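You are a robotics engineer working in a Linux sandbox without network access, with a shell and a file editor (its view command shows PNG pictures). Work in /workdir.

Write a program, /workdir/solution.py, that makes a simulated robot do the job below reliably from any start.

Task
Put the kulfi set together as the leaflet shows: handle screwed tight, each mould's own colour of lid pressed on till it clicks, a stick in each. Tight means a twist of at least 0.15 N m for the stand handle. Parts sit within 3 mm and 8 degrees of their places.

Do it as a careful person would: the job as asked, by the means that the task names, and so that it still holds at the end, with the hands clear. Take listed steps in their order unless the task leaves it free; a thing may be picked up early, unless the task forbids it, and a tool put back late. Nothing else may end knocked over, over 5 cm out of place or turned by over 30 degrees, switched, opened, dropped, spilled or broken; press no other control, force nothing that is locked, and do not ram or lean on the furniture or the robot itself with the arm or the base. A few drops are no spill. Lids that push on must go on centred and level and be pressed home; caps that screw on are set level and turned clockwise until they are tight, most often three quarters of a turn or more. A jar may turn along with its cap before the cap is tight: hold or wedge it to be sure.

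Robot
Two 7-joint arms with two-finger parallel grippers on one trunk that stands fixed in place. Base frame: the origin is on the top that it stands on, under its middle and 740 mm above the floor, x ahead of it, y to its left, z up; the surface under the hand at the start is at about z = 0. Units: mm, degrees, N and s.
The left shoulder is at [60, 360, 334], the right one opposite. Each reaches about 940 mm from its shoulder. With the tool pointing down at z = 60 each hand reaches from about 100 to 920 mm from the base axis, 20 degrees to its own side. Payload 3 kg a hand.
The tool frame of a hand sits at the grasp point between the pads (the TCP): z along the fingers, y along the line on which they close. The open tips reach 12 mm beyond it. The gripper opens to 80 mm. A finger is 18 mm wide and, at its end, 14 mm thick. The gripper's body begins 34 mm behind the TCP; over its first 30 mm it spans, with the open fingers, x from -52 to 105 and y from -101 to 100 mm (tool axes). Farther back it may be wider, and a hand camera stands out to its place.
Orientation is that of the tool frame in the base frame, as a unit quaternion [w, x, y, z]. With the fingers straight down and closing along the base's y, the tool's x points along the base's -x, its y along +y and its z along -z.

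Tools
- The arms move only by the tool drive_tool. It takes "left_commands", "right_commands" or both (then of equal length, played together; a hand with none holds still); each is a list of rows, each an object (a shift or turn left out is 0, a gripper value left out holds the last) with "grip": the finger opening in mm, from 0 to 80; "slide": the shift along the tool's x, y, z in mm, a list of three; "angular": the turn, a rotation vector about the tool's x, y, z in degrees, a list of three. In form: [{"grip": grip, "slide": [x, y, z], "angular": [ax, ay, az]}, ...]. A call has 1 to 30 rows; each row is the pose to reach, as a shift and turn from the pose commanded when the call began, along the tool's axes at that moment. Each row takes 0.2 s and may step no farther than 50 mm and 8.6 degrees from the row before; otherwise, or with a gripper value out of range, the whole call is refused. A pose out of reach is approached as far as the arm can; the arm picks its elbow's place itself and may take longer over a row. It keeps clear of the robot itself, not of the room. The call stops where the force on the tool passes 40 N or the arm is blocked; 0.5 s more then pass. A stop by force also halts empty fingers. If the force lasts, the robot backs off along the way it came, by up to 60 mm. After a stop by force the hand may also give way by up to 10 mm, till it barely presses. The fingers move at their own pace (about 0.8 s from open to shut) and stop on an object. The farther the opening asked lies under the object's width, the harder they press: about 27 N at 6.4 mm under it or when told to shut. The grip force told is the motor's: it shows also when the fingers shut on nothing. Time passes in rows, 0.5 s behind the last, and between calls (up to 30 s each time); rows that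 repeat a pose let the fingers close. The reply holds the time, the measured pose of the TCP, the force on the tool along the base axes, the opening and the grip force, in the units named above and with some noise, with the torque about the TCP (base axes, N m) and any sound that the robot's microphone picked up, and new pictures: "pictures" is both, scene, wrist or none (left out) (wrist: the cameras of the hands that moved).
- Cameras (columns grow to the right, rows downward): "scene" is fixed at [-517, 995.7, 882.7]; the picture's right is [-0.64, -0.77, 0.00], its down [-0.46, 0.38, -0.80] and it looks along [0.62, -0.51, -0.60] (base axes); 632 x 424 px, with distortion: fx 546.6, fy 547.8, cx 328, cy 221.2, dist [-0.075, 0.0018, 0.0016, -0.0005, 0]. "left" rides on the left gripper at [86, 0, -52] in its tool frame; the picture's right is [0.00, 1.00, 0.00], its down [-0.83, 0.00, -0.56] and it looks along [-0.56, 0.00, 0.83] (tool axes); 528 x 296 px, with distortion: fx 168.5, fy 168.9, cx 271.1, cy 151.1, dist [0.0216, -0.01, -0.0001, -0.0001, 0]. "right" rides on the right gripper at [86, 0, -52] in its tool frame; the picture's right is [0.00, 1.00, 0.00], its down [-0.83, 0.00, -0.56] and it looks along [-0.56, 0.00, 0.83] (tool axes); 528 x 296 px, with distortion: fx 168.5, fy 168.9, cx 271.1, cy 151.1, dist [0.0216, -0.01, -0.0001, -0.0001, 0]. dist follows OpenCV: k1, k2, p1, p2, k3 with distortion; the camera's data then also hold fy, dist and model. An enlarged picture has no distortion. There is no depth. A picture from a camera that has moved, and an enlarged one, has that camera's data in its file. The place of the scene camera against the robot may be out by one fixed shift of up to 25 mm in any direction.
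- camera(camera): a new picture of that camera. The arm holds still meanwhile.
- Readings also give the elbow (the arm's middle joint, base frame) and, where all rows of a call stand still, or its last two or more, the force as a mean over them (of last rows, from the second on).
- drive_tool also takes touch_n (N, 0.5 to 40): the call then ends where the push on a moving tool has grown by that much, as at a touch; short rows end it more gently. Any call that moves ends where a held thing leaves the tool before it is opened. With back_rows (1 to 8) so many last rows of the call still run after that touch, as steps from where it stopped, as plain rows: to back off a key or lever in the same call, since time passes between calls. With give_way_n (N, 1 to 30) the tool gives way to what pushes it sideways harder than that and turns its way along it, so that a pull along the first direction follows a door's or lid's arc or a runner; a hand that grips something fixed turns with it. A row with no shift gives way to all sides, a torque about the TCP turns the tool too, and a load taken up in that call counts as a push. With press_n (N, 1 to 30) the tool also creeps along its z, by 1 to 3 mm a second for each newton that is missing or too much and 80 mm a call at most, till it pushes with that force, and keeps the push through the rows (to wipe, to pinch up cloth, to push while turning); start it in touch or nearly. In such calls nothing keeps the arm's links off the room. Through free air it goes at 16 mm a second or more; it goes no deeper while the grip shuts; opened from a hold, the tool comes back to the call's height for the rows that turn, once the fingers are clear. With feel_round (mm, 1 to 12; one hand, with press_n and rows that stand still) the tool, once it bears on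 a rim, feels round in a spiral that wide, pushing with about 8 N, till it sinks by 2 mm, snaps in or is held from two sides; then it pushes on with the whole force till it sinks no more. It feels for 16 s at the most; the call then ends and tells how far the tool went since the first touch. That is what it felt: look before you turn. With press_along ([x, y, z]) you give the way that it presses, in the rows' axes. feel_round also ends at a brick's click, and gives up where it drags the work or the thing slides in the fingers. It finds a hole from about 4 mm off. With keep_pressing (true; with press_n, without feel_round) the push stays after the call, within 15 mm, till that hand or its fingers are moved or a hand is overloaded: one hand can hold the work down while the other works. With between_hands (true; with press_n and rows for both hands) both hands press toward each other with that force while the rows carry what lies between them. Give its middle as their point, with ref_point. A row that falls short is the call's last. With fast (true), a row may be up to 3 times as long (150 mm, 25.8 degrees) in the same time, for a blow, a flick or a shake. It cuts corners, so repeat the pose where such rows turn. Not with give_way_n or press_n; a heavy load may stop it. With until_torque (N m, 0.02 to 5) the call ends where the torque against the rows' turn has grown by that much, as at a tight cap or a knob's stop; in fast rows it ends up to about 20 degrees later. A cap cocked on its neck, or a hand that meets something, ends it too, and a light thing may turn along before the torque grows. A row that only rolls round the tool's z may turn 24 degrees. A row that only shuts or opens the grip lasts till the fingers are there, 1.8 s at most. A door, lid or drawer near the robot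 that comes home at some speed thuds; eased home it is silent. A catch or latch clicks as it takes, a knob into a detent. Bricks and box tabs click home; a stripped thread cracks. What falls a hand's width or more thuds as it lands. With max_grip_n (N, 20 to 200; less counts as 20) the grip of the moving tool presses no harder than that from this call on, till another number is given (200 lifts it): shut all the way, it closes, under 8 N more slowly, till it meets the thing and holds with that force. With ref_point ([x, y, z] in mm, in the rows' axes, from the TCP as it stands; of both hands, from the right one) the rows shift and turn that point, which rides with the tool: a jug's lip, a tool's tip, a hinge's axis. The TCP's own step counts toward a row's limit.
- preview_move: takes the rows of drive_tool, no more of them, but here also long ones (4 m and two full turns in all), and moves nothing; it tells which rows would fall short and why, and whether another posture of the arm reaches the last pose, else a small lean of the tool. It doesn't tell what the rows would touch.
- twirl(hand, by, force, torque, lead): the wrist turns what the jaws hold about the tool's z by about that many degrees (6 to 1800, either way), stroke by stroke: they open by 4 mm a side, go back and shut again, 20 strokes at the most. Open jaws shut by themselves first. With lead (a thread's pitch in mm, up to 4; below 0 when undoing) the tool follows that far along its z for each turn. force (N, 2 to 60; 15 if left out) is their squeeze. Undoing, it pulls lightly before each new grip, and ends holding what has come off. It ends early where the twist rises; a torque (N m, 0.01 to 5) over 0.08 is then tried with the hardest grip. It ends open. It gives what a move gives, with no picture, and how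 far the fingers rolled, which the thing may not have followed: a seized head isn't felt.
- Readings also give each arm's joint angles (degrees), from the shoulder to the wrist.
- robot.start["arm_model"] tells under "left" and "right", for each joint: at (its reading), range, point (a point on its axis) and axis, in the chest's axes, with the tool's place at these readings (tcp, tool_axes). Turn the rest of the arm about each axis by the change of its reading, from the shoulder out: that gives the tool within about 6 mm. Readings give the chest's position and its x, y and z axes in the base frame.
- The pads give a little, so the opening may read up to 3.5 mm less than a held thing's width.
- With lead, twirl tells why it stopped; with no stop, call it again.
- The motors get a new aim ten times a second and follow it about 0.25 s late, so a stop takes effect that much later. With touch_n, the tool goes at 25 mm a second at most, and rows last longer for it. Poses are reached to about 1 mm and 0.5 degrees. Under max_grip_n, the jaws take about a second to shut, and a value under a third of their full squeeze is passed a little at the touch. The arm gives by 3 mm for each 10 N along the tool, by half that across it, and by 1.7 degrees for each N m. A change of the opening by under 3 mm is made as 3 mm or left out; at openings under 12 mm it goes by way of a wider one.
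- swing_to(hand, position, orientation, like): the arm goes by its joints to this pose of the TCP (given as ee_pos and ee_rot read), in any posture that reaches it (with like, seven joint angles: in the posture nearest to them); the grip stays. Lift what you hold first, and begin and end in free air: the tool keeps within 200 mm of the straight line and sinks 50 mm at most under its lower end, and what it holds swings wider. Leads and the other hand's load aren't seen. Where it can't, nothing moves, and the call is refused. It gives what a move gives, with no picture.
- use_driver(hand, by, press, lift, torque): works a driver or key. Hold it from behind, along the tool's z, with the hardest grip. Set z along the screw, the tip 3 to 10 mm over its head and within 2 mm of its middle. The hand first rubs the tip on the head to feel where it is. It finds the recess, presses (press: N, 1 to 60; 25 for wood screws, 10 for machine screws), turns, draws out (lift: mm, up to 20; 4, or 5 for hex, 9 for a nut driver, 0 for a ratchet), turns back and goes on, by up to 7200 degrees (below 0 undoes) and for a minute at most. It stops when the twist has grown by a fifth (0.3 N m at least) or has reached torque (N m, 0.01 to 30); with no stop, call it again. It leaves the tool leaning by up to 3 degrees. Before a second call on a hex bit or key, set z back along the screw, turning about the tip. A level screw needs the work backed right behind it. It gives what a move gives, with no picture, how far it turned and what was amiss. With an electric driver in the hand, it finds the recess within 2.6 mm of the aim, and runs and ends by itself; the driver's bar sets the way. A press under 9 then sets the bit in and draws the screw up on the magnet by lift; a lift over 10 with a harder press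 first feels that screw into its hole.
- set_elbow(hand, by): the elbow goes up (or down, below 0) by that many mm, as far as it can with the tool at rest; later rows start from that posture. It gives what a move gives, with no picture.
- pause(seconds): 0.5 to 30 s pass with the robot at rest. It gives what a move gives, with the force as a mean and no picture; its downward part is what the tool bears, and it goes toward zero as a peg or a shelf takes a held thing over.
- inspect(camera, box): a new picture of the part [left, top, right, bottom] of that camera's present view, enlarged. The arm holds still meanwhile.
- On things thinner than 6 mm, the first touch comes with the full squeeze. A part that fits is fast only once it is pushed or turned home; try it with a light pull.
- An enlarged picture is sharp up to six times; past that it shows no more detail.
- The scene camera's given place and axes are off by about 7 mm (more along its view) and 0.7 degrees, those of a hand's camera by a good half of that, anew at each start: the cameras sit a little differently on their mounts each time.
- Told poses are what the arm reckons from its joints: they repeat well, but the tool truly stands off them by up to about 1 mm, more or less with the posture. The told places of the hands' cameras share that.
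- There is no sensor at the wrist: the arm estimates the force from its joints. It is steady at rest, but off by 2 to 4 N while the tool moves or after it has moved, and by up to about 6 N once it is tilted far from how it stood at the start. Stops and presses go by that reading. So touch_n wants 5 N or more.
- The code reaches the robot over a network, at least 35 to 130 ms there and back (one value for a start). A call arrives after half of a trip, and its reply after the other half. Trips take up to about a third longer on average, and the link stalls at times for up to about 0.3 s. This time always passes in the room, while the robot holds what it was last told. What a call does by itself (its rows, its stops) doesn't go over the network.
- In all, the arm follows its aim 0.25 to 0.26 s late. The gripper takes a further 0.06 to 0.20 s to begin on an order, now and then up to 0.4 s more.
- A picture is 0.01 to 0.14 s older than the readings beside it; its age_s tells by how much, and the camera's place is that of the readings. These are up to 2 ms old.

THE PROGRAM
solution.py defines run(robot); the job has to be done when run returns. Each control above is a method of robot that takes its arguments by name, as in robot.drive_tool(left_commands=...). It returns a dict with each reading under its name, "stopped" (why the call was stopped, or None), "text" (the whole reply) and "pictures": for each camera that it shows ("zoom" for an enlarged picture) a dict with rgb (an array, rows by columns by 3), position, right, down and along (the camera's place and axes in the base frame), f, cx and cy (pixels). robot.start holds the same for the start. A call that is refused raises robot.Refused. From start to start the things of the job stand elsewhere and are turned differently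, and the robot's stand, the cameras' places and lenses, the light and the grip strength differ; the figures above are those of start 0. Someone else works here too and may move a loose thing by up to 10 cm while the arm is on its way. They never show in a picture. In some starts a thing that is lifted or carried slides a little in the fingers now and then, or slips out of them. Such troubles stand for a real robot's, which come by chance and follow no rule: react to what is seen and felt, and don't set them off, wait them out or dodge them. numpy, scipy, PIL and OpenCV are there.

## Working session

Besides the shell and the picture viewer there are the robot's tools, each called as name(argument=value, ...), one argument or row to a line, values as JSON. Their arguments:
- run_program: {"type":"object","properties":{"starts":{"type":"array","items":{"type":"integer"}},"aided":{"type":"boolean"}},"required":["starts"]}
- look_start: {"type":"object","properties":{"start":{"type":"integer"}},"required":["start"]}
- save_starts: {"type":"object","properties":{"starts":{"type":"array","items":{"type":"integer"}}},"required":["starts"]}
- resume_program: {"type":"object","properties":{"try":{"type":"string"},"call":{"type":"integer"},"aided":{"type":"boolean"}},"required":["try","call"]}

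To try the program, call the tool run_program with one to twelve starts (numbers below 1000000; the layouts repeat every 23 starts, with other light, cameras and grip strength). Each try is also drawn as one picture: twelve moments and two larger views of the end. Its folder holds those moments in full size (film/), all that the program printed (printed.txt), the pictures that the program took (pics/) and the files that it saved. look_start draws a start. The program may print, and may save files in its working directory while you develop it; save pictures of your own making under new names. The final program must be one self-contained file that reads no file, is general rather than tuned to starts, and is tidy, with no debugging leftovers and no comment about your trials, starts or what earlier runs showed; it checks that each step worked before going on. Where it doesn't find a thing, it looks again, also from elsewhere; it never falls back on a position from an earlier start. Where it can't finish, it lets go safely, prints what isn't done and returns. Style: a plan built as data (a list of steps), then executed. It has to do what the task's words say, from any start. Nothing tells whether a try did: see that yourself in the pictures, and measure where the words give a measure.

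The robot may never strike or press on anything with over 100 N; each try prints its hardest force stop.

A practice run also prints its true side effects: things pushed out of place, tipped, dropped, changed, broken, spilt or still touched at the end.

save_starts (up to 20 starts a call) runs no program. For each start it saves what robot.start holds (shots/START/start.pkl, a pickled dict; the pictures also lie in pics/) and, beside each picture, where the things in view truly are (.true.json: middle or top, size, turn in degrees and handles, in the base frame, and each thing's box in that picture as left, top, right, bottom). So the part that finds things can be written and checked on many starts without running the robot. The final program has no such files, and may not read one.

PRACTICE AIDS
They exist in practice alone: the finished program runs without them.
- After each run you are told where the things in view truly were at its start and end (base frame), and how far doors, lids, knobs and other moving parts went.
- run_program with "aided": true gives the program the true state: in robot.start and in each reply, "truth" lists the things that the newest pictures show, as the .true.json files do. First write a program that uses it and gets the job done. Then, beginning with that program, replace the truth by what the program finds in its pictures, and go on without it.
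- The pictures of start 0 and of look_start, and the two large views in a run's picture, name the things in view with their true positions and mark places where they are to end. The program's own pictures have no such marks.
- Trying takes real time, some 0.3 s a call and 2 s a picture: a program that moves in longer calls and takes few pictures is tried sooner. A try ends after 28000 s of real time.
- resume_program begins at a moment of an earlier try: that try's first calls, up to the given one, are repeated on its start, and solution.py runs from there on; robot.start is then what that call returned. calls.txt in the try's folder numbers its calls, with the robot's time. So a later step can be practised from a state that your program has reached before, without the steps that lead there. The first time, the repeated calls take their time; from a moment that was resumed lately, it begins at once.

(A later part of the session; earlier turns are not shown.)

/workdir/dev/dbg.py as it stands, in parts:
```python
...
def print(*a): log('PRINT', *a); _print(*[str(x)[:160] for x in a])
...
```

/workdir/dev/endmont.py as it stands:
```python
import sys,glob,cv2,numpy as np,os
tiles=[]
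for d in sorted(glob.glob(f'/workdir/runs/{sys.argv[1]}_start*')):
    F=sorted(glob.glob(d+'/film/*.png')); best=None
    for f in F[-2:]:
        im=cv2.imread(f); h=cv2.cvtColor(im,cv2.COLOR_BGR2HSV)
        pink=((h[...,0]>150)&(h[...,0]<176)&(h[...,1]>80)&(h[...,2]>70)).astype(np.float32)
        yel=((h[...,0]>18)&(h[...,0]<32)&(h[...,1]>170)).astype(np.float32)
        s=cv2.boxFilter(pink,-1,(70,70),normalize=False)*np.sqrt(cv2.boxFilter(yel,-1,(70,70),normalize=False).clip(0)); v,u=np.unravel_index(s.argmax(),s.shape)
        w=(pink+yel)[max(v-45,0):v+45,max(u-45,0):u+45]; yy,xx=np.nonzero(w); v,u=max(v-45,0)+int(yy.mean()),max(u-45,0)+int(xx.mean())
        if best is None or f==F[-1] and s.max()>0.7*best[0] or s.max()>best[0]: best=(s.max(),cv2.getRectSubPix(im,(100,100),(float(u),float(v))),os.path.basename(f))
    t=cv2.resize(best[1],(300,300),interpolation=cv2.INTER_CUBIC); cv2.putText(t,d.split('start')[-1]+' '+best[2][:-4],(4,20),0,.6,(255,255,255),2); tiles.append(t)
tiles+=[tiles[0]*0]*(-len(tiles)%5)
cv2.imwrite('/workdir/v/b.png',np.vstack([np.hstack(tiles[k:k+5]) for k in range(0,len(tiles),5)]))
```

View /workdir/v/b.png

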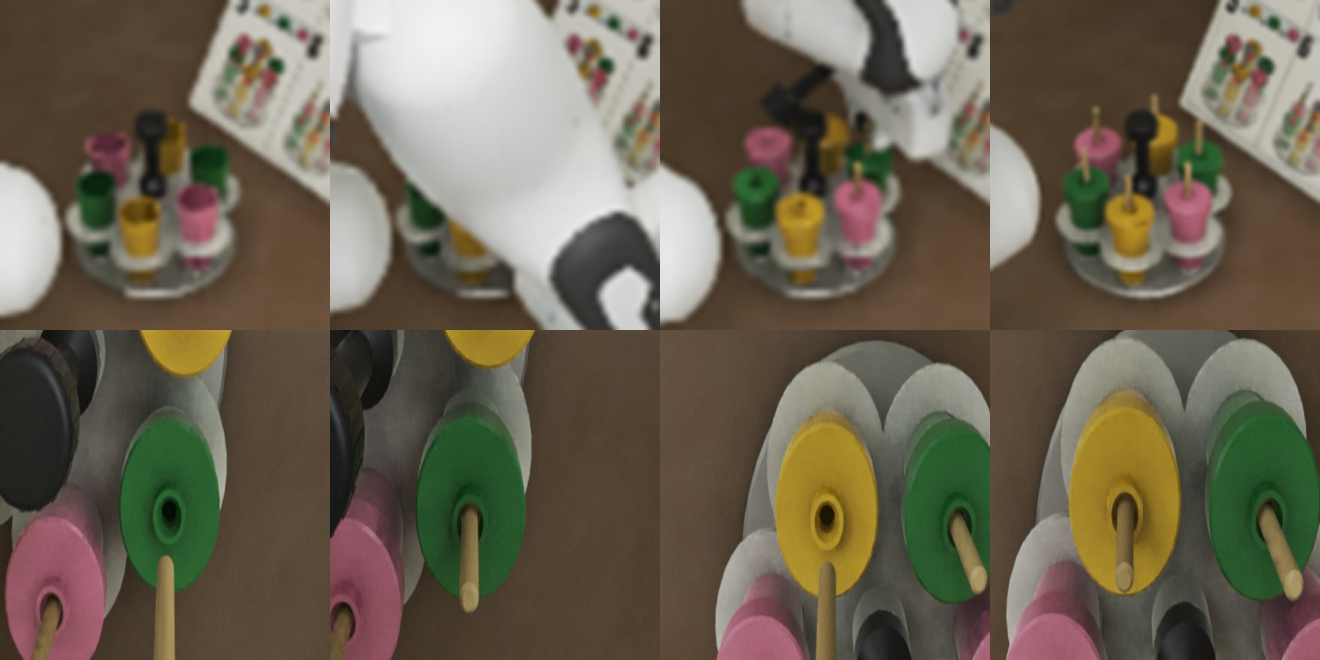

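run_program(
  starts=[1001,2024,31337,40404,55555,123456,271828,314159,777777,999979],
)

```text
start 1001: the program ran to its end; ended at 1069 s after 638 calls; force stops 0; side effects: none; picture: runs/040_start1001/film.png
truly, at the start (base frame, mm): kulfi stand base middle [263.0, 397.0, 37.0], turned -83.0 degrees; mould holder middle [456.0, 383.0, 11.0], turned -89.0 degrees; kulfi mould middle [132.0, 589.0, 43.0], turned -111.0 degrees; bamboo stick middle [90.0, 109.0, 67.0], turned -70.0 degrees; kulfi mould middle [375.0, 524.0, 43.0], turned -110.0 degrees; bamboo stick middle [102.0, 77.0, 67.0], turned -70.0 degrees; kulfi mould middle [271.0, 638.0, 43.0], turned -119.0 degrees; bamboo stick middle [114.0, 45.0, 67.0], turned -70.0 degrees; kulfi mould middle [299.0, 542.0, 43.0], turned -76.0 degrees; bamboo stick middle [125.0, 13.0, 67.0], turned -70.0 degrees; kulfi mould middle [281.0, 719.0, 43.0], turned -107.0 degrees; bamboo stick middle [137.0, -19.0, 67.0], turned -70.0 degrees; kulfi mould middle [351.0, 615.0, 43.0], turned -52.0 degrees; bamboo stick middle [149.0, -50.0, 67.0], turned -70.0 degrees; mould lid middle [173.0, 202.0, 10.0], turned -64.0 degrees; mould lid middle [307.0, 247.0, 10.0], turned -79.0 degrees
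truly, at the end (base frame, mm): kulfi stand base middle [429.0, 412.0, 37.0], turned -82.0 degrees; mould holder middle [429.0, 412.0, 55.0], turned -82.0 degrees; kulfi mould middle [421.0, 468.0, 49.0], turned -109.0 degrees; bamboo stick middle [385.0, 377.0, 73.0], turned -74.0 degrees; kulfi mould middle [377.0, 433.0, 49.0], turned -133.0 degrees; bamboo stick middle [377.0, 433.0, 73.0], turned 21.0 degrees; kulfi mould middle [386.0, 377.0, 49.0], turned 110.0 degrees; bamboo stick middle [422.0, 468.0, 73.0], turned 112.0 degrees; kulfi mould middle [436.0, 357.0, 49.0], turned -133.0 degrees; bamboo stick middle [474.0, 446.0, 73.0], turned 79.0 degrees; kulfi mould middle [480.0, 390.0, 49.0], turned -135.0 degrees; bamboo stick middle [437.0, 357.0, 73.0], turned -48.0 degrees; kulfi mould middle [473.0, 446.0, 49.0], turned -10.0 degrees; bamboo stick middle [481.0, 390.0, 73.0], turned 16.0 degrees; stand handle middle [429.0, 412.0, 110.0], turned -165.0 degrees; mould lid middle [421.0, 468.0, 91.0], turned 15.0 degrees
The kulfi set is put together.

start 2024: the program ran to its end; ended at 1318 s after 777 calls; force stops 0; side effects: none; picture: runs/040_start2024/film.png
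truly, at the start (base frame, mm): kulfi stand base middle [261.0, 387.0, 37.0], turned -85.0 degrees; mould holder middle [452.0, 387.0, 11.0], turned -84.0 degrees; kulfi mould middle [273.0, 545.0, 43.0], turned -53.0 degrees; kulfi mould middle [390.0, 527.0, 43.0], turned -71.0 degrees; bamboo stick middle [106.0, 197.0, 67.0], turned -103.0 degrees; kulfi mould middle [240.0, 625.0, 43.0], turned -78.0 degrees; bamboo stick middle [98.0, 164.0, 67.0], turned -103.0 degrees; kulfi mould middle [382.0, 637.0, 43.0], turned -92.0 degrees; bamboo stick middle [90.0, 131.0, 67.0], turned -103.0 degrees; kulfi mould middle [157.0, 648.0, 43.0], turned -58.0 degrees; bamboo stick middle [82.0, 98.0, 67.0], turned -103.0 degrees; kulfi mould middle [321.0, 645.0, 43.0], turned -121.0 degrees; bamboo stick middle [75.0, 65.0, 67.0], turned -103.0 degrees; stand handle middle [171.0, 535.0, 44.0], turned -50.0 degrees; mould lid middle [359.0, 243.0, 10.0], turned -52.0 degrees; mould lid middle [429.0, 169.0, 10.0], turned -102.0 degrees
truly, at the end (base frame, mm): kulfi stand base middle [441.0, 397.0, 37.0], turned -84.0 degrees; mould holder middle [441.0, 397.0, 55.0], turned -84.0 degrees; kulfi mould middle [434.0, 454.0, 49.0], turned 33.0 degrees; bamboo stick middle [394.0, 364.0, 73.0], turned -135.0 degrees; kulfi mould middle [491.0, 374.0, 49.0], turned -75.0 degrees; bamboo stick middle [389.0, 420.0, 73.0], turned 88.0 degrees; kulfi mould middle [395.0, 364.0, 49.0], turned 151.0 degrees; bamboo stick middle [434.0, 453.0, 73.0], turned 49.0 degrees; kulfi mould middle [446.0, 342.0, 49.0], turned -114.0 degrees; bamboo stick middle [486.0, 429.0, 73.0], turned -20.0 degrees; kulfi mould middle [389.0, 421.0, 49.0], turned -81.0 degrees; bamboo stick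 middle [446.0, 341.0, 73.0], turned -55.0 degrees; kulfi mould middle [486.0, 430.0, 49.0], turned -79.0 degrees; stand handle middle [441.0, 397.0, 110.0], turned -59.0 degrees; mould lid middle [434.0, 454.0, 91.0], turned -11.0 degrees; mould lid middle [389.0, 421.0, 91.0], turned -49.0 degrees
stand a pink mould in seat 1: the pink mould is not in the fingers
stand a green mould in seat 5: the arm stopped: stopped in row 6 (left hand): the held thing left the tool; the commanded pose is now the measured one
press a green lid on mould 2: the fingers missed the green lid
The kulfi set is put together.

start 31337: the program ran to its end; ended at 1740 s after 1071 calls; force stops 0; side effects: none; picture: runs/040_start31337/film.png
truly, at the start (base frame, mm): kulfi stand base middle [356.0, 349.0, 37.0], turned -126.0 degrees; mould holder middle [459.0, 152.0, 11.0], turned -120.0 degrees; kulfi mould middle [412.0, 576.0, 43.0], turned -144.0 degrees; bamboo stick middle [112.0, 219.0, 67.0], turned -147.0 degrees; kulfi mould middle [460.0, 509.0, 43.0], turned -120.0 degrees; bamboo stick middle [84.0, 201.0, 67.0], turned -147.0 degrees; kulfi mould middle [564.0, 529.0, 43.0], turned -129.0 degrees; bamboo stick middle [55.0, 182.0, 67.0], turned -147.0 degrees; kulfi mould middle [710.0, 392.0, 43.0], turned -138.0 degrees; bamboo stick middle [26.0, 164.0, 67.0], turned -147.0 degrees; kulfi mould middle [618.0, 616.0, 43.0], turned -107.0 degrees; bamboo stick middle [-2.0, 146.0, 67.0], turned -147.0 degrees; kulfi mould middle [649.0, 466.0, 43.0], turned -102.0 degrees; bamboo stick middle [-31.0, 127.0, 67.0], turned -147.0 degrees; stand handle middle [489.0, 568.0, 44.0], turned -154.0 degrees; mould lid middle [215.0, 227.0,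 10.0], turned -148.0 degrees
truly, at the end (base frame, mm): kulfi stand base middle [447.0, 319.0, 37.0], turned -124.0 degrees; mould holder middle [447.0, 319.0, 55.0], turned -64.0 degrees; kulfi mould middle [477.0, 365.0, 49.0], turned -89.0 degrees; bamboo stick middle [391.0, 323.0, 73.0], turned -171.0 degrees; kulfi mould middle [471.0, 269.0, 49.0], turned -154.0 degrees; bamboo stick middle [421.0, 370.0, 73.0], turned 9.0 degrees; kulfi mould middle [391.0, 322.0, 49.0], turned -38.0 degrees; bamboo stick middle [477.0, 365.0, 73.0], turned -56.0 degrees; kulfi mould middle [415.0, 273.0, 49.0], turned 159.0 degrees; bamboo stick middle [502.0, 315.0, 73.0], turned -95.0 degrees; kulfi mould middle [421.0, 369.0, 49.0], turned -137.0 degrees; bamboo stick middle [471.0, 269.0, 73.0], turned -21.0 degrees; kulfi mould middle [502.0, 315.0, 49.0], turned -65.0 degrees; bamboo stick middle [415.0, 273.0, 73.0], turned -107.0 degrees; stand handle middle [447.0, 319.0, 110.0], turned -145.0 degrees; mould lid middle [415.0, 273.0, 91.0], turned 158.0 degrees
press a yellow lid on mould 3: the fingers missed the yellow lid
press a yellow lid on mould 3: the yellow lid is not where it was
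press a yellow lid on mould 3: the yellow lid is not where it was
press a yellow lid on mould 3: the fingers missed the yellow lid
press a yellow lid on mould 3: the yellow lid is not where it was
press a yellow lid on mould 3: the yellow lid is not where it was
put a stick in lid 1: the arm stopped: fell short
put a stick in lid 1: the arm could not look round
The kulfi set is put together.

start 40404: the program ran to its end; ended at 1251 s after 740 calls; force stops 0; side effects: none; picture: runs/040_start40404/film.png
truly, at the start (base frame, mm): kulfi stand base middle [220.0, 337.0, 37.0], turned -102.0 degrees; mould holder middle [434.0, 390.0, 11.0], turned -95.0 degrees; bamboo stick middle [183.0, 87.0, 67.0], turned -101.0 degrees; kulfi mould middle [325.0, 558.0, 43.0], turned -87.0 degrees; bamboo stick middle [176.0, 53.0, 67.0], turned -101.0 degrees; kulfi mould middle [400.0, 575.0, 43.0], turned -87.0 degrees; bamboo stick middle [169.0, 20.0, 67.0], turned -101.0 degrees; kulfi mould middle [355.0, 670.0, 43.0], turned -111.0 degrees; bamboo stick middle [163.0, -14.0, 67.0], turned -101.0 degrees; kulfi mould middle [225.0, 758.0, 43.0], turned -104.0 degrees; bamboo stick middle [156.0, -47.0, 67.0], turned -101.0 degrees; kulfi mould middle [371.0, 741.0, 43.0], turned -119.0 degrees; bamboo stick middle [150.0, -80.0, 67.0], turned -101.0 degrees; mould lid middle [238.0, 176.0, 10.0], turned -91.0 degrees; mould lid middle [319.0, 198.0, 10.0], turned -70.0 degrees; mould lid middle [264.0, 101.0, 10.0], turned -125.0 degrees
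truly, at the end (base frame, mm): kulfi stand base middle [422.0, 456.0, 37.0], turned -115.0 degrees; mould holder middle [422.0, 456.0, 55.0], turned -115.0 degrees; kulfi mould middle [446.0, 506.0, 49.0], turned -17.0 degrees; bamboo stick middle [366.0, 452.0, 73.0], turned -15.0 degrees; kulfi mould middle [389.0, 502.0, 49.0], turned 27.0 degrees; bamboo stick middle [389.0, 502.0, 73.0], turned -57.0 degrees; kulfi mould middle [366.0, 452.0, 49.0], turned -105.0 degrees; bamboo stick middle [400.0, 405.0, 73.0], turned 29.0 degrees; kulfi mould middle [399.0, 406.0, 49.0], turned 146.0 degrees; bamboo stick middle [454.0, 412.0, 73.0], turned -68.0 degrees; kulfi mould middle [453.0, 411.0, 49.0], turned -169.0 degrees; bamboo stick middle [478.0, 462.0, 73.0], turned -11.0 degrees; kulfi mould middle [477.0, 461.0, 49.0], turned -107.0 degrees; stand handle middle [422.0, 456.0, 110.0], turned -167.0 degrees; mould lid middle [446.0, 506.0, 91.0], turned -49.0 degrees; mould lid middle [389.0, 502.0, 91.0], turned 68.0 degrees
press a green lid on mould 2: the arm stopped: stopped in row 7 (left hand): the held thing left the tool; the commanded pose is now the measured one
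The kulfi set is put together.

start 55555: the program ran to its end; ended at 1173 s after 678 calls; force stops 0; side effects: none; picture: runs/040_start55555/film.png
truly, at the start (base frame, mm): kulfi stand base middle [280.0, 317.0, 37.0], turned -105.0 degrees; mould holder middle [351.0, 70.0, 11.0], turned -137.0 degrees; kulfi mould middle [434.0, 405.0, 43.0], turned -148.0 degrees; bamboo stick middle [38.0, 221.0, 67.0], turned -126.0 degrees; kulfi mould middle [522.0, 368.0, 43.0], turned -168.0 degrees; bamboo stick middle [18.0, 194.0, 67.0], turned -126.0 degrees; kulfi mould middle [416.0, 573.0, 43.0], turned -139.0 degrees; bamboo stick middle [-2.0, 166.0, 67.0], turned -126.0 degrees; kulfi mould middle [468.0, 478.0, 43.0], turned -113.0 degrees; bamboo stick middle [-22.0, 139.0, 67.0], turned -126.0 degrees; kulfi mould middle [494.0, 598.0, 43.0], turned -168.0 degrees; bamboo stick middle [-42.0, 111.0, 67.0], turned -126.0 degrees; kulfi mould middle [565.0, 461.0, 43.0], turned -161.0 degrees; bamboo stick middle [-62.0, 84.0, 67.0], turned -126.0 degrees; stand handle middle [332.0, 607.0, 44.0], turned -103.0 degrees; mould lid middle [173.0, 181.0, 10.0], turned -132.0 degrees
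truly, at the end (base frame, mm): kulfi stand base middle [450.0, 284.0, 37.0], turned -103.0 degrees; mould holder middle [450.0, 284.0, 55.0], turned -103.0 degrees; kulfi mould middle [503.0, 300.0, 49.0], turned -43.0 degrees; bamboo stick middle [409.0, 321.0, 73.0], turned 29.0 degrees; kulfi mould middle [462.0, 339.0, 49.0], turned -114.0 degrees; bamboo stick middle [462.0, 338.0, 73.0], turned -32.0 degrees; kulfi mould middle [408.0, 322.0, 49.0], turned 166.0 degrees; kulfi mould middle [396.0, 268.0, 49.0], turned 120.0 degrees; bamboo stick middle [437.0, 230.0, 73.0], turned -50.0 degrees; kulfi mould middle [437.0, 230.0, 49.0], turned 113.0 degrees; bamboo stick middle [490.0, 247.0, 73.0], turned 34.0 degrees; kulfi mould middle [490.0, 247.0, 49.0], turned -159.0 degrees; stand handle middle [450.0, 284.0, 110.0], turned -116.0 degrees; mould lid middle [396.0, 268.0, 91.0], turned 136.0 degrees; mould lid middle [437.0, 230.0, 91.0], turned -117.0 degrees; mould lid middle [408.0, 322.0, 91.0], turned -74.0 degrees
The kulfi set is put together.

start 123456: the program ran to its end; ended at 974 s after 581 calls; force stops 0; side effects: none; picture: runs/040_start123456/film.png
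truly, at the start (base frame, mm): kulfi stand base middle [248.0, 185.0, 37.0], turned -104.0 degrees; mould holder middle [448.0, 136.0, 11.0], turned -83.0 degrees; kulfi mould middle [190.0, 423.0, 43.0], turned -124.0 degrees; bamboo stick middle [128.0, -68.0, 67.0], turned -107.0 degrees; kulfi mould middle [470.0, 361.0, 43.0], turned -66.0 degrees; bamboo stick middle [118.0, -101.0, 67.0], turned -107.0 degrees; kulfi mould middle [322.0, 441.0, 43.0], turned -57.0 degrees; bamboo stick middle [108.0, -133.0, 67.0], turned -107.0 degrees; kulfi mould middle [272.0, 511.0, 43.0], turned -59.0 degrees; bamboo stick middle [99.0, -166.0, 67.0], turned -107.0 degrees; bamboo stick middle [89.0, -199.0, 67.0], turned -107.0 degrees; kulfi mould middle [454.0, 538.0, 43.0], turned -111.0 degrees; bamboo stick middle [79.0, -231.0, 67.0], turned -107.0 degrees; stand handle middle [211.0, 489.0, 44.0], turned -103.0 degrees; mould lid middle [268.0, 11.0, 10.0], turned -87.0 degrees; mould lid middle [424.0, -19.0, 10.0], turned -104.0 degrees
truly, at the end (base frame, mm): kulfi stand base middle [378.0, 138.0, 37.0], turned -102.0 degrees; mould holder middle [379.0, 138.0, 55.0], turned -102.0 degrees; kulfi mould middle [390.0, 193.0, 49.0], turned 170.0 degrees; bamboo stick middle [368.0, 84.0, 73.0], turned -102.0 degrees; kulfi mould middle [420.0, 100.0, 49.0], turned -53.0 degrees; bamboo stick middle [420.0, 100.0, 73.0], turned -61.0 degrees; kulfi mould middle [326.0, 120.0, 49.0], turned -170.0 degrees; bamboo stick middle [432.0, 155.0, 73.0], turned -11.0 degrees; kulfi mould middle [368.0, 84.0, 49.0], turned -173.0 degrees; bamboo stick middle [390.0, 193.0, 73.0], turned -82.0 degrees; bamboo stick middle [337.0, 176.0, 73.0], turned -108.0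 degrees; bamboo stick middle [326.0, 120.0, 73.0], turned -88.0 degrees; stand handle middle [378.0, 138.0, 110.0], turned -164.0 degrees; mould lid middle [390.0, 193.0, 91.0], turned -59.0 degrees; mould lid middle [336.0, 176.0, 91.0], turned 106.0 degrees; mould lid middle [326.0, 120.0, 91.0], turned -149.0 degrees
The kulfi set is put together.

start 271828: the program ran to its end; ended at 1133 s after 634 calls; force stops 0; side effects: none; picture: runs/040_start271828/film.png
truly, at the start (base frame, mm): kulfi stand base middle [251.0, 143.0, 37.0], turned -80.0 degrees; mould holder middle [460.0, 160.0, 11.0], turned -78.0 degrees; kulfi mould middle [284.0, 378.0, 43.0], turned -117.0 degrees; bamboo stick middle [108.0, -53.0, 67.0], turned -93.0 degrees; kulfi mould middle [408.0, 347.0, 43.0], turned -53.0 degrees; bamboo stick middle [107.0, -87.0, 67.0], turned -93.0 degrees; kulfi mould middle [402.0, 467.0, 43.0], turned -99.0 degrees; bamboo stick middle [105.0, -121.0, 67.0], turned -93.0 degrees; kulfi mould middle [304.0, 453.0, 43.0], turned -63.0 degrees; bamboo stick middle [103.0, -155.0, 67.0], turned -93.0 degrees; kulfi mould middle [164.0, 436.0, 43.0], turned -126.0 degrees; bamboo stick middle [101.0, -189.0, 67.0], turned -93.0 degrees; kulfi mould middle [485.0, 506.0, 43.0], turned -68.0 degrees; bamboo stick middle [99.0, -223.0, 67.0], turned -93.0 degrees; stand handle middle [181.0, 340.0, 44.0], turned -103.0 degrees; mould lid middle [329.0, -1.0, 10.0], turned -73.0 degrees
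truly, at the end (base frame, mm): kulfi stand base middle [381.0, 135.0, 37.0], turned -79.0 degrees; mould holder middle [381.0, 135.0, 55.0], turned -79.0 degrees; kulfi mould middle [369.0, 190.0, 49.0], turned -82.0 degrees; bamboo stick middle [392.0, 81.0, 73.0], turned -78.0 degrees; kulfi mould middle [433.0, 118.0, 49.0], turned -21.0 degrees; bamboo stick middle [433.0, 117.0, 73.0], turned -29.0 degrees; kulfi mould middle [339.0, 98.0, 49.0], turned 173.0 degrees; bamboo stick middle [422.0, 173.0, 73.0], turned 34.0 degrees; kulfi mould middle [392.0, 81.0, 49.0], turned -116.0 degrees; bamboo stick middle [369.0, 190.0, 73.0], turned -73.0 degrees; kulfi mould middle [327.0, 154.0, 49.0], turned 48.0 degrees; bamboo stick middle [327.0, 154.0, 73.0], turned -174.0 degrees; kulfi mould middle [422.0, 173.0, 49.0], turned -122.0 degrees; bamboo stick middle [339.0, 98.0, 73.0], turned 39.0 degrees; stand handle middle [381.0, 135.0, 110.0], turned -68.0 degrees; mould lid middle [369.0, 190.0, 91.0], turned -37.0 degrees
seat the holder on the base: the fingers missed the holder
The kulfi set is put together.

start 314159: the program ran to its end; ended at 1157 s after 662 calls; force stops 0; side effects: none; picture: runs/040_start314159/film.png
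truly, at the start (base frame, mm): kulfi stand base middle [288.0, 269.0, 37.0], turned -131.0 degrees; mould holder middle [426.0, 114.0, 11.0], turned -128.0 degrees; kulfi mould middle [481.0, 323.0, 43.0], turned -101.0 degrees; bamboo stick middle [36.0, 169.0, 67.0], turned -167.0 degrees; kulfi mould middle [416.0, 454.0, 43.0], turned -158.0 degrees; bamboo stick middle [3.0, 162.0, 67.0], turned -167.0 degrees; kulfi mould middle [518.0, 468.0, 43.0], turned -151.0 degrees; bamboo stick middle [-30.0, 154.0, 67.0], turned -167.0 degrees; kulfi mould middle [611.0, 420.0, 43.0], turned -143.0 degrees; bamboo stick middle [-63.0, 146.0, 67.0], turned -167.0 degrees; kulfi mould middle [552.0, 386.0, 43.0], turned -159.0 degrees; bamboo stick middle [-96.0, 139.0, 67.0], turned -167.0 degrees; kulfi mould middle [670.0, 355.0, 43.0], turned -162.0 degrees; bamboo stick middle [-130.0, 131.0, 67.0], turned -167.0 degrees; stand handle middle [460.0, 514.0, 44.0], turned -102.0 degrees; mould lid middle [185.0, 175.0, 10.0], turned -135.0 degrees
truly, at the end (base frame, mm): kulfi stand base middle [424.0, 198.0, 37.0], turned -131.0 degrees; mould holder middle [425.0, 198.0, 55.0], turned -131.0 degrees; kulfi mould middle [460.0, 240.0, 49.0], turned -112.0 degrees; bamboo stick middle [405.0, 250.0, 73.0], turned -28.0 degrees; kulfi mould middle [442.0, 145.0, 49.0], turned 178.0 degrees; bamboo stick middle [370.0, 208.0, 73.0], turned 130.0 degrees; kulfi mould middle [370.0, 209.0, 49.0], turned 79.0 degrees; bamboo stick middle [459.0, 240.0, 73.0], turned -2.0 degrees; kulfi mould middle [387.0, 156.0, 49.0], turned 147.0 degrees; kulfi mould middle [405.0, 250.0, 49.0], turned -157.0 degrees; kulfi mould middle [479.0, 187.0, 49.0], turned -112.0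 degrees; stand handle middle [424.0, 198.0, 110.0], turned -113.0 degrees; mould lid middle [387.0, 156.0, 91.0], turned -168.0 degrees; mould lid middle [405.0, 250.0, 91.0], turned -61.0 degrees; mould lid middle [370.0, 209.0, 91.0], turned 126.0 degrees; mould lid middle [460.0, 240.0, 91.0], turned -145.0 degrees
press a yellow lid on mould 6: the arm stopped: stopped in row 8 (left hand): the held thing left the tool; the commanded pose is now the measured one
The kulfi set is put together.

start 777777: the program ran to its end; ended at 1157 s after 692 calls; force stops 1, the hardest at 40 N; side effects: none; picture: runs/040_start777777/film.png
truly, at the start (base frame, mm): kulfi stand base middle [233.0, 271.0, 37.0], turned -59.0 degrees; mould holder middle [451.0, 235.0, 11.0], turned -86.0 degrees; bamboo stick middle [199.0, 82.0, 67.0], turned -104.0 degrees; kulfi mould middle [464.0, 446.0, 43.0], turned -98.0 degrees; bamboo stick middle [191.0, 49.0, 67.0], turned -104.0 degrees; bamboo stick middle [183.0, 16.0, 67.0], turned -104.0 degrees; kulfi mould middle [370.0, 507.0, 43.0], turned -80.0 degrees; bamboo stick middle [175.0, -17.0, 67.0], turned -104.0 degrees; kulfi mould middle [248.0, 538.0, 43.0], turned -99.0 degrees; bamboo stick middle [167.0, -50.0, 67.0], turned -104.0 degrees; kulfi mould middle [301.0, 624.0, 43.0], turned -86.0 degrees; bamboo stick middle [159.0, -83.0, 67.0], turned -104.0 degrees; mould lid middle [319.0, 108.0, 10.0], turned -118.0 degrees; mould lid middle [359.0, 27.0, 10.0], turned -103.0 degrees; mould lid middle [273.0, -73.0, 10.0], turned -109.0 degrees; mould lid middle [232.0, -161.0, 10.0], turned -64.0 degrees
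truly, at the end (base frame, mm): kulfi stand base middle [414.0, 219.0, 37.0], turned -58.0 degrees; mould holder middle [414.0, 219.0, 55.0], turned -58.0 degrees; kulfi mould middle [440.0, 269.0, 49.0], turned -158.0 degrees; bamboo stick middle [359.0, 217.0, 73.0], turned -56.0 degrees; kulfi mould middle [443.0, 172.0, 49.0], turned -115.0 degrees; bamboo stick middle [383.0, 266.0, 73.0], turned -75.0 degrees; kulfi mould middle [359.0, 217.0, 49.0], turned 97.0 degrees; bamboo stick middle [388.0, 171.0, 73.0], turned -124.0 degrees; kulfi mould middle [387.0, 170.0, 49.0], turned -161.0 degrees; bamboo stick middle [439.0, 270.0, 73.0], turned 32.0 degrees; kulfi mould middle [384.0, 266.0, 49.0], turned -79.0 degrees; bamboo stick middle [443.0, 172.0, 73.0], turned -66.0 degrees; kulfi mould middle [469.0, 222.0, 49.0], turned -101.0 degrees; bamboo stick middle [469.0, 222.0, 73.0], turned -26.0 degrees; stand handle middle [414.0, 219.0, 110.0], turned 178.0 degrees; mould lid middle [440.0, 269.0, 91.0], turned -104.0 degrees
stand a yellow mould in seat 3: the arm stopped: stopped in row 4 (left hand): the held thing left the tool; the commanded pose is now the measured one
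press a green lid on mould 2: the fingers missed the green lid
The kulfi set is put together.

start 999979: the program ran to its end; ended at 1013 s after 583 calls; force stops 0; side effects: none; picture: runs/040_start999979/film.png
truly, at the start (base frame, mm): kulfi stand base middle [228.0, 145.0, 37.0], turned -86.0 degrees; mould holder middle [429.0, 165.0, 11.0], turned -83.0 degrees; kulfi mould middle [389.0, 305.0, 43.0], turned -73.0 degrees; bamboo stick middle [103.0, -90.0, 67.0], turned -64.0 degrees; kulfi mould middle [298.0, 332.0, 43.0], turned -67.0 degrees; bamboo stick middle [118.0, -120.0, 67.0], turned -64.0 degrees; kulfi mould middle [280.0, 422.0, 43.0], turned -97.0 degrees; bamboo stick middle [132.0, -151.0, 67.0], turned -64.0 degrees; kulfi mould middle [461.0, 430.0, 43.0], turned -51.0 degrees; bamboo stick middle [147.0, -181.0, 67.0], turned -64.0 degrees; kulfi mould middle [245.0, 536.0, 43.0], turned -53.0 degrees; bamboo stick middle [162.0, -212.0, 67.0], turned -64.0 degrees; kulfi mould middle [369.0, 549.0, 43.0], turned -94.0 degrees; bamboo stick middle [177.0, -243.0, 67.0], turned -64.0 degrees; stand handle middle [185.0, 466.0, 44.0], turned -123.0 degrees; mould lid middle [353.0, 1.0, 10.0], turned -84.0 degrees
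truly, at the end (base frame, mm): kulfi stand base middle [388.0, 150.0, 37.0], turned -85.0 degrees; mould holder middle [389.0, 150.0, 55.0], turned -85.0 degrees; kulfi mould middle [383.0, 206.0, 49.0], turned -12.0 degrees; bamboo stick middle [438.0, 126.0, 73.0], turned -13.0 degrees; kulfi mould middle [337.0, 174.0, 49.0], turned 160.0 degrees; bamboo stick middle [393.0, 95.0, 73.0], turned -55.0 degrees; kulfi mould middle [343.0, 117.0, 49.0], turned 166.0 degrees; bamboo stick middle [434.0, 183.0, 73.0], turned 47.0 degrees; kulfi mould middle [393.0, 95.0, 49.0], turned -87.0 degrees; bamboo stick middle [383.0, 206.0, 73.0], turned -45.0 degrees; kulfi mould middle [439.0, 127.0, 49.0], turned -66.0 degrees; bamboo stick middle [338.0, 175.0, 73.0], turned -150.0 degrees; kulfi mould middle [434.0, 183.0, 49.0], turned -143.0 degrees; bamboo stick middle [343.0, 118.0, 73.0], turned 44.0 degrees; stand handle middle [388.0, 150.0, 110.0], turned -138.0 degrees; mould lid middle [383.0, 206.0, 91.0], turned 22.0 degrees
The kulfi set is put together.
```

```bash
cd /workdir && python3 dev/endmont.py 040 && ls -la v/b.png && wc -l solution.py && ls
```

```text
/workdir/dev/endmont.py:10: RuntimeWarning: Mean of empty slice.
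  w=(pink+yel)[max(v-45,0):v+45,max(u-45,0):u+45]; yy,xx=np.nonzero(w); v,u=max(v-45,0)+int(yy.mean()),max(u-45,0)+int(xx.mean())
numpy/_core/_methods.py:144: RuntimeWarning: invalid value encountered in scalar divide
  ret = ret.dtype.type(ret / rcount)
Traceback (most recent call last):
  File "/workdir/dev/endmont.py", line 10, in <module>
    w=(pink+yel)[max(v-45,0):v+45,max(u-45,0):u+45]; yy,xx=np.nonzero(w); v,u=max(v-45,0)+int(yy.mean()),max(u-45,0)+int(xx.mean())
                                                                                          ~~~^^^^^^^^^^^
ValueError: cannot convert float NaN to integer
```

```bash
cd /workdir && cat dev/endmont.py; ls; ls dev; ls runs 2>/dev/null | tail -5
```

```text
import sys,glob,cv2,numpy as np,os
tiles=[]
for d in sorted(glob.glob(f'/workdir/runs/{sys.argv[1]}_start*')):
    F=sorted(glob.glob(d+'/film/*.png')); best=None
    for f in F[-2:]:
        im=cv2.imread(f); h=cv2.cvtColor(im,cv2.COLOR_BGR2HSV)
        pink=((h[...,0]>150)&(h[...,0]<176)&(h[...,1]>80)&(h[...,2]>70)).astype(np.float32)
        yel=((h[...,0]>18)&(h[...,0]<32)&(h[...,1]>170)).astype(np.float32)
        s=cv2.boxFilter(pink,-1,(70,70),normalize=False)*np.sqrt(cv2.boxFilter(yel,-1,(70,70),normalize=False).clip(0)); v,u=np.unravel_index(s.argmax(),s.shape)
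        w=(pink+yel)[max(v-45,0):v+45,max(u-45,0):u+45]; yy,xx=np.nonzero(w); v,u=max(v-45,0)+int(yy.mean()),max(u-45,0)+int(xx.mean())
        if best is None or f==F[-1] and s.max()>0.7*best[0] or s.max()>best[0]: best=(s.max(),cv2.getRectSubPix(im,(100,100),(float(u),float(v))),os.path.basename(f))
    t=cv2.resize(best[1],(300,300),interpolation=cv2.INTER_CUBIC); cv2.putText(t,d.split('start')[-1]+' '+best[2][:-4],(4,20),0,.6,(255,255,255),2); tiles.append(t)
tiles+=[tiles[0]*0]*(-len(tiles)%5)
cv2.imwrite('/workdir/v/b.png',np.vstack([np.hstack(tiles[k:k+5]) for k in range(0,len(tiles),5)]))
__pycache__
dev
old
pics
runs
shots
solution.py
src
start0
v
b1.py
build
dbg.py
e1.py
e10.py
e2.py
e3.py
e4.py
e5.py
e6.py
e7.py
e8.py
e9.py
ed.py
endmont.py
g1.py
g2.py
grid.py
h1.py
held.py
last
ld.py
leaf.py
leaf2.py
lg
lib0.py
m1.py
m19.pkl
m2.py
m3.py
m4.py
mock.py
mockall
mont.py
plan.py
ranges.py
refit.py
sc_drop.py
sc_other.py
sc_pole.py
sc_resume.py
sf.py
show
show2
st.py
sv.py
t1.py
t2.py
tbend.py
tblock.py
tload.py
tload2.py
vis0.py
040_start314159
040_start40404
040_start55555
040_start777777
040_start999979
```

```bash
cd /workdir && ls runs/040_start31337 runs/040_start31337/film; for d in runs/040_*; do echo $d; cat $d/printed.txt | tail -20; done
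```

```text
runs/040_start31337:
calls.txt
film
film.png
pics
printed.txt
solution.py

runs/040_start31337/film:
00_0s.png
01_53s.png
02_104s.png
03_146s.png
04_242s.png
05_390s.png
06_607s.png
07_795s.png
08_982s.png
09_1150s.png
10_1424s.png
11_1740s.png
runs/040_start1001
The kulfi set is put together.
runs/040_start123456
The kulfi set is put together.
runs/040_start2024
stand a pink mould in seat 1: the pink mould is not in the fingers
stand a green mould in seat 5: the arm stopped: stopped in row 6 (left hand): the held thing left the tool; the commanded pose is now the measured one
press a green lid on mould 2: the fingers missed the green lid
The kulfi set is put together.
runs/040_start271828
seat the holder on the base: the fingers missed the holder
The kulfi set is put together.
runs/040_start31337
press a yellow lid on mould 3: the fingers missed the yellow lid
press a yellow lid on mould 3: the yellow lid is not where it was
press a yellow lid on mould 3: the yellow lid is not where it was
press a yellow lid on mould 3: the fingers missed the yellow lid
press a yellow lid on mould 3: the yellow lid is not where it was
press a yellow lid on mould 3: the yellow lid is not where it was
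put a stick in lid 1: the arm stopped: fell short
put a stick in lid 1: the arm could not look round
The kulfi set is put together.
runs/040_start314159
press a yellow lid on mould 6: the arm stopped: stopped in row 8 (left hand): the held thing left the tool; the commanded pose is now the measured one
The kulfi set is put together.
runs/040_start40404
press a green lid on mould 2: the arm stopped: stopped in row 7 (left hand): the held thing left the tool; the commanded pose is now the measured one
The kulfi set is put together.
runs/040_start55555
The kulfi set is put together.
runs/040_start777777
stand a yellow mould in seat 3: the arm stopped: stopped in row 4 (left hand): the held thing left the tool; the commanded pose is now the measured one
press a green lid on mould 2: the fingers missed the green lid
The kulfi set is put together.
runs/040_start999979
The kulfi set is put together.
```

```bash
cd /workdir && cat > dev/endmont2.py <<'EOF'
import sys,glob,cv2,numpy as np,os
tiles=[]
for d in sorted(glob.glob(f'/workdir/runs/{sys.argv[1]}_start*')):
    F=sorted(glob.glob(d+'/film/*.png'))
    im=cv2.imread(F[-1]); print(d,im.shape,F[-1])
    t=cv2.resize(im,(500,int(500*im.shape[0]/im.shape[1])),interpolation=cv2.INTER_AREA); cv2.putText(t,d.split('start')[-1],(4,20),0,.6,(255,255,255),2); tiles.append(t)
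tiles+=[tiles[0]*0]*(-len(tiles)%4)
cv2.imwrite('/workdir/v/b.png',np.vstack([np.hstack(tiles[k:k+4]) for k in range(0,len(tiles),4)]))
EOF
python3 dev/endmont2.py 040
```

```text
/workdir/runs/040_start1001 (400, 640, 3) /workdir/runs/040_start1001/film/11_1069s.png
/workdir/runs/040_start123456 (400, 640, 3) /workdir/runs/040_start123456/film/11_974s.png
/workdir/runs/040_start2024 (400, 640, 3) /workdir/runs/040_start2024/film/11_1318s.png
/workdir/runs/040_start271828 (400, 640, 3) /workdir/runs/040_start271828/film/11_1133s.png
/workdir/runs/040_start31337 (400, 640, 3) /workdir/runs/040_start31337/film/11_1740s.png
/workdir/runs/040_start314159 (400, 640, 3) /workdir/runs/040_start314159/film/11_1157s.png
/workdir/runs/040_start40404 (400, 640, 3) /workdir/runs/040_start40404/film/11_1251s.png
/workdir/runs/040_start55555 (400, 640, 3) /workdir/runs/040_start55555/film/11_1173s.png
/workdir/runs/040_start777777 (400, 640, 3) /workdir/runs/040_start777777/film/11_1157s.png
/workdir/runs/040_start999979 (400, 640, 3) /workdir/runs/040_start999979/film/11_1013s.png
```

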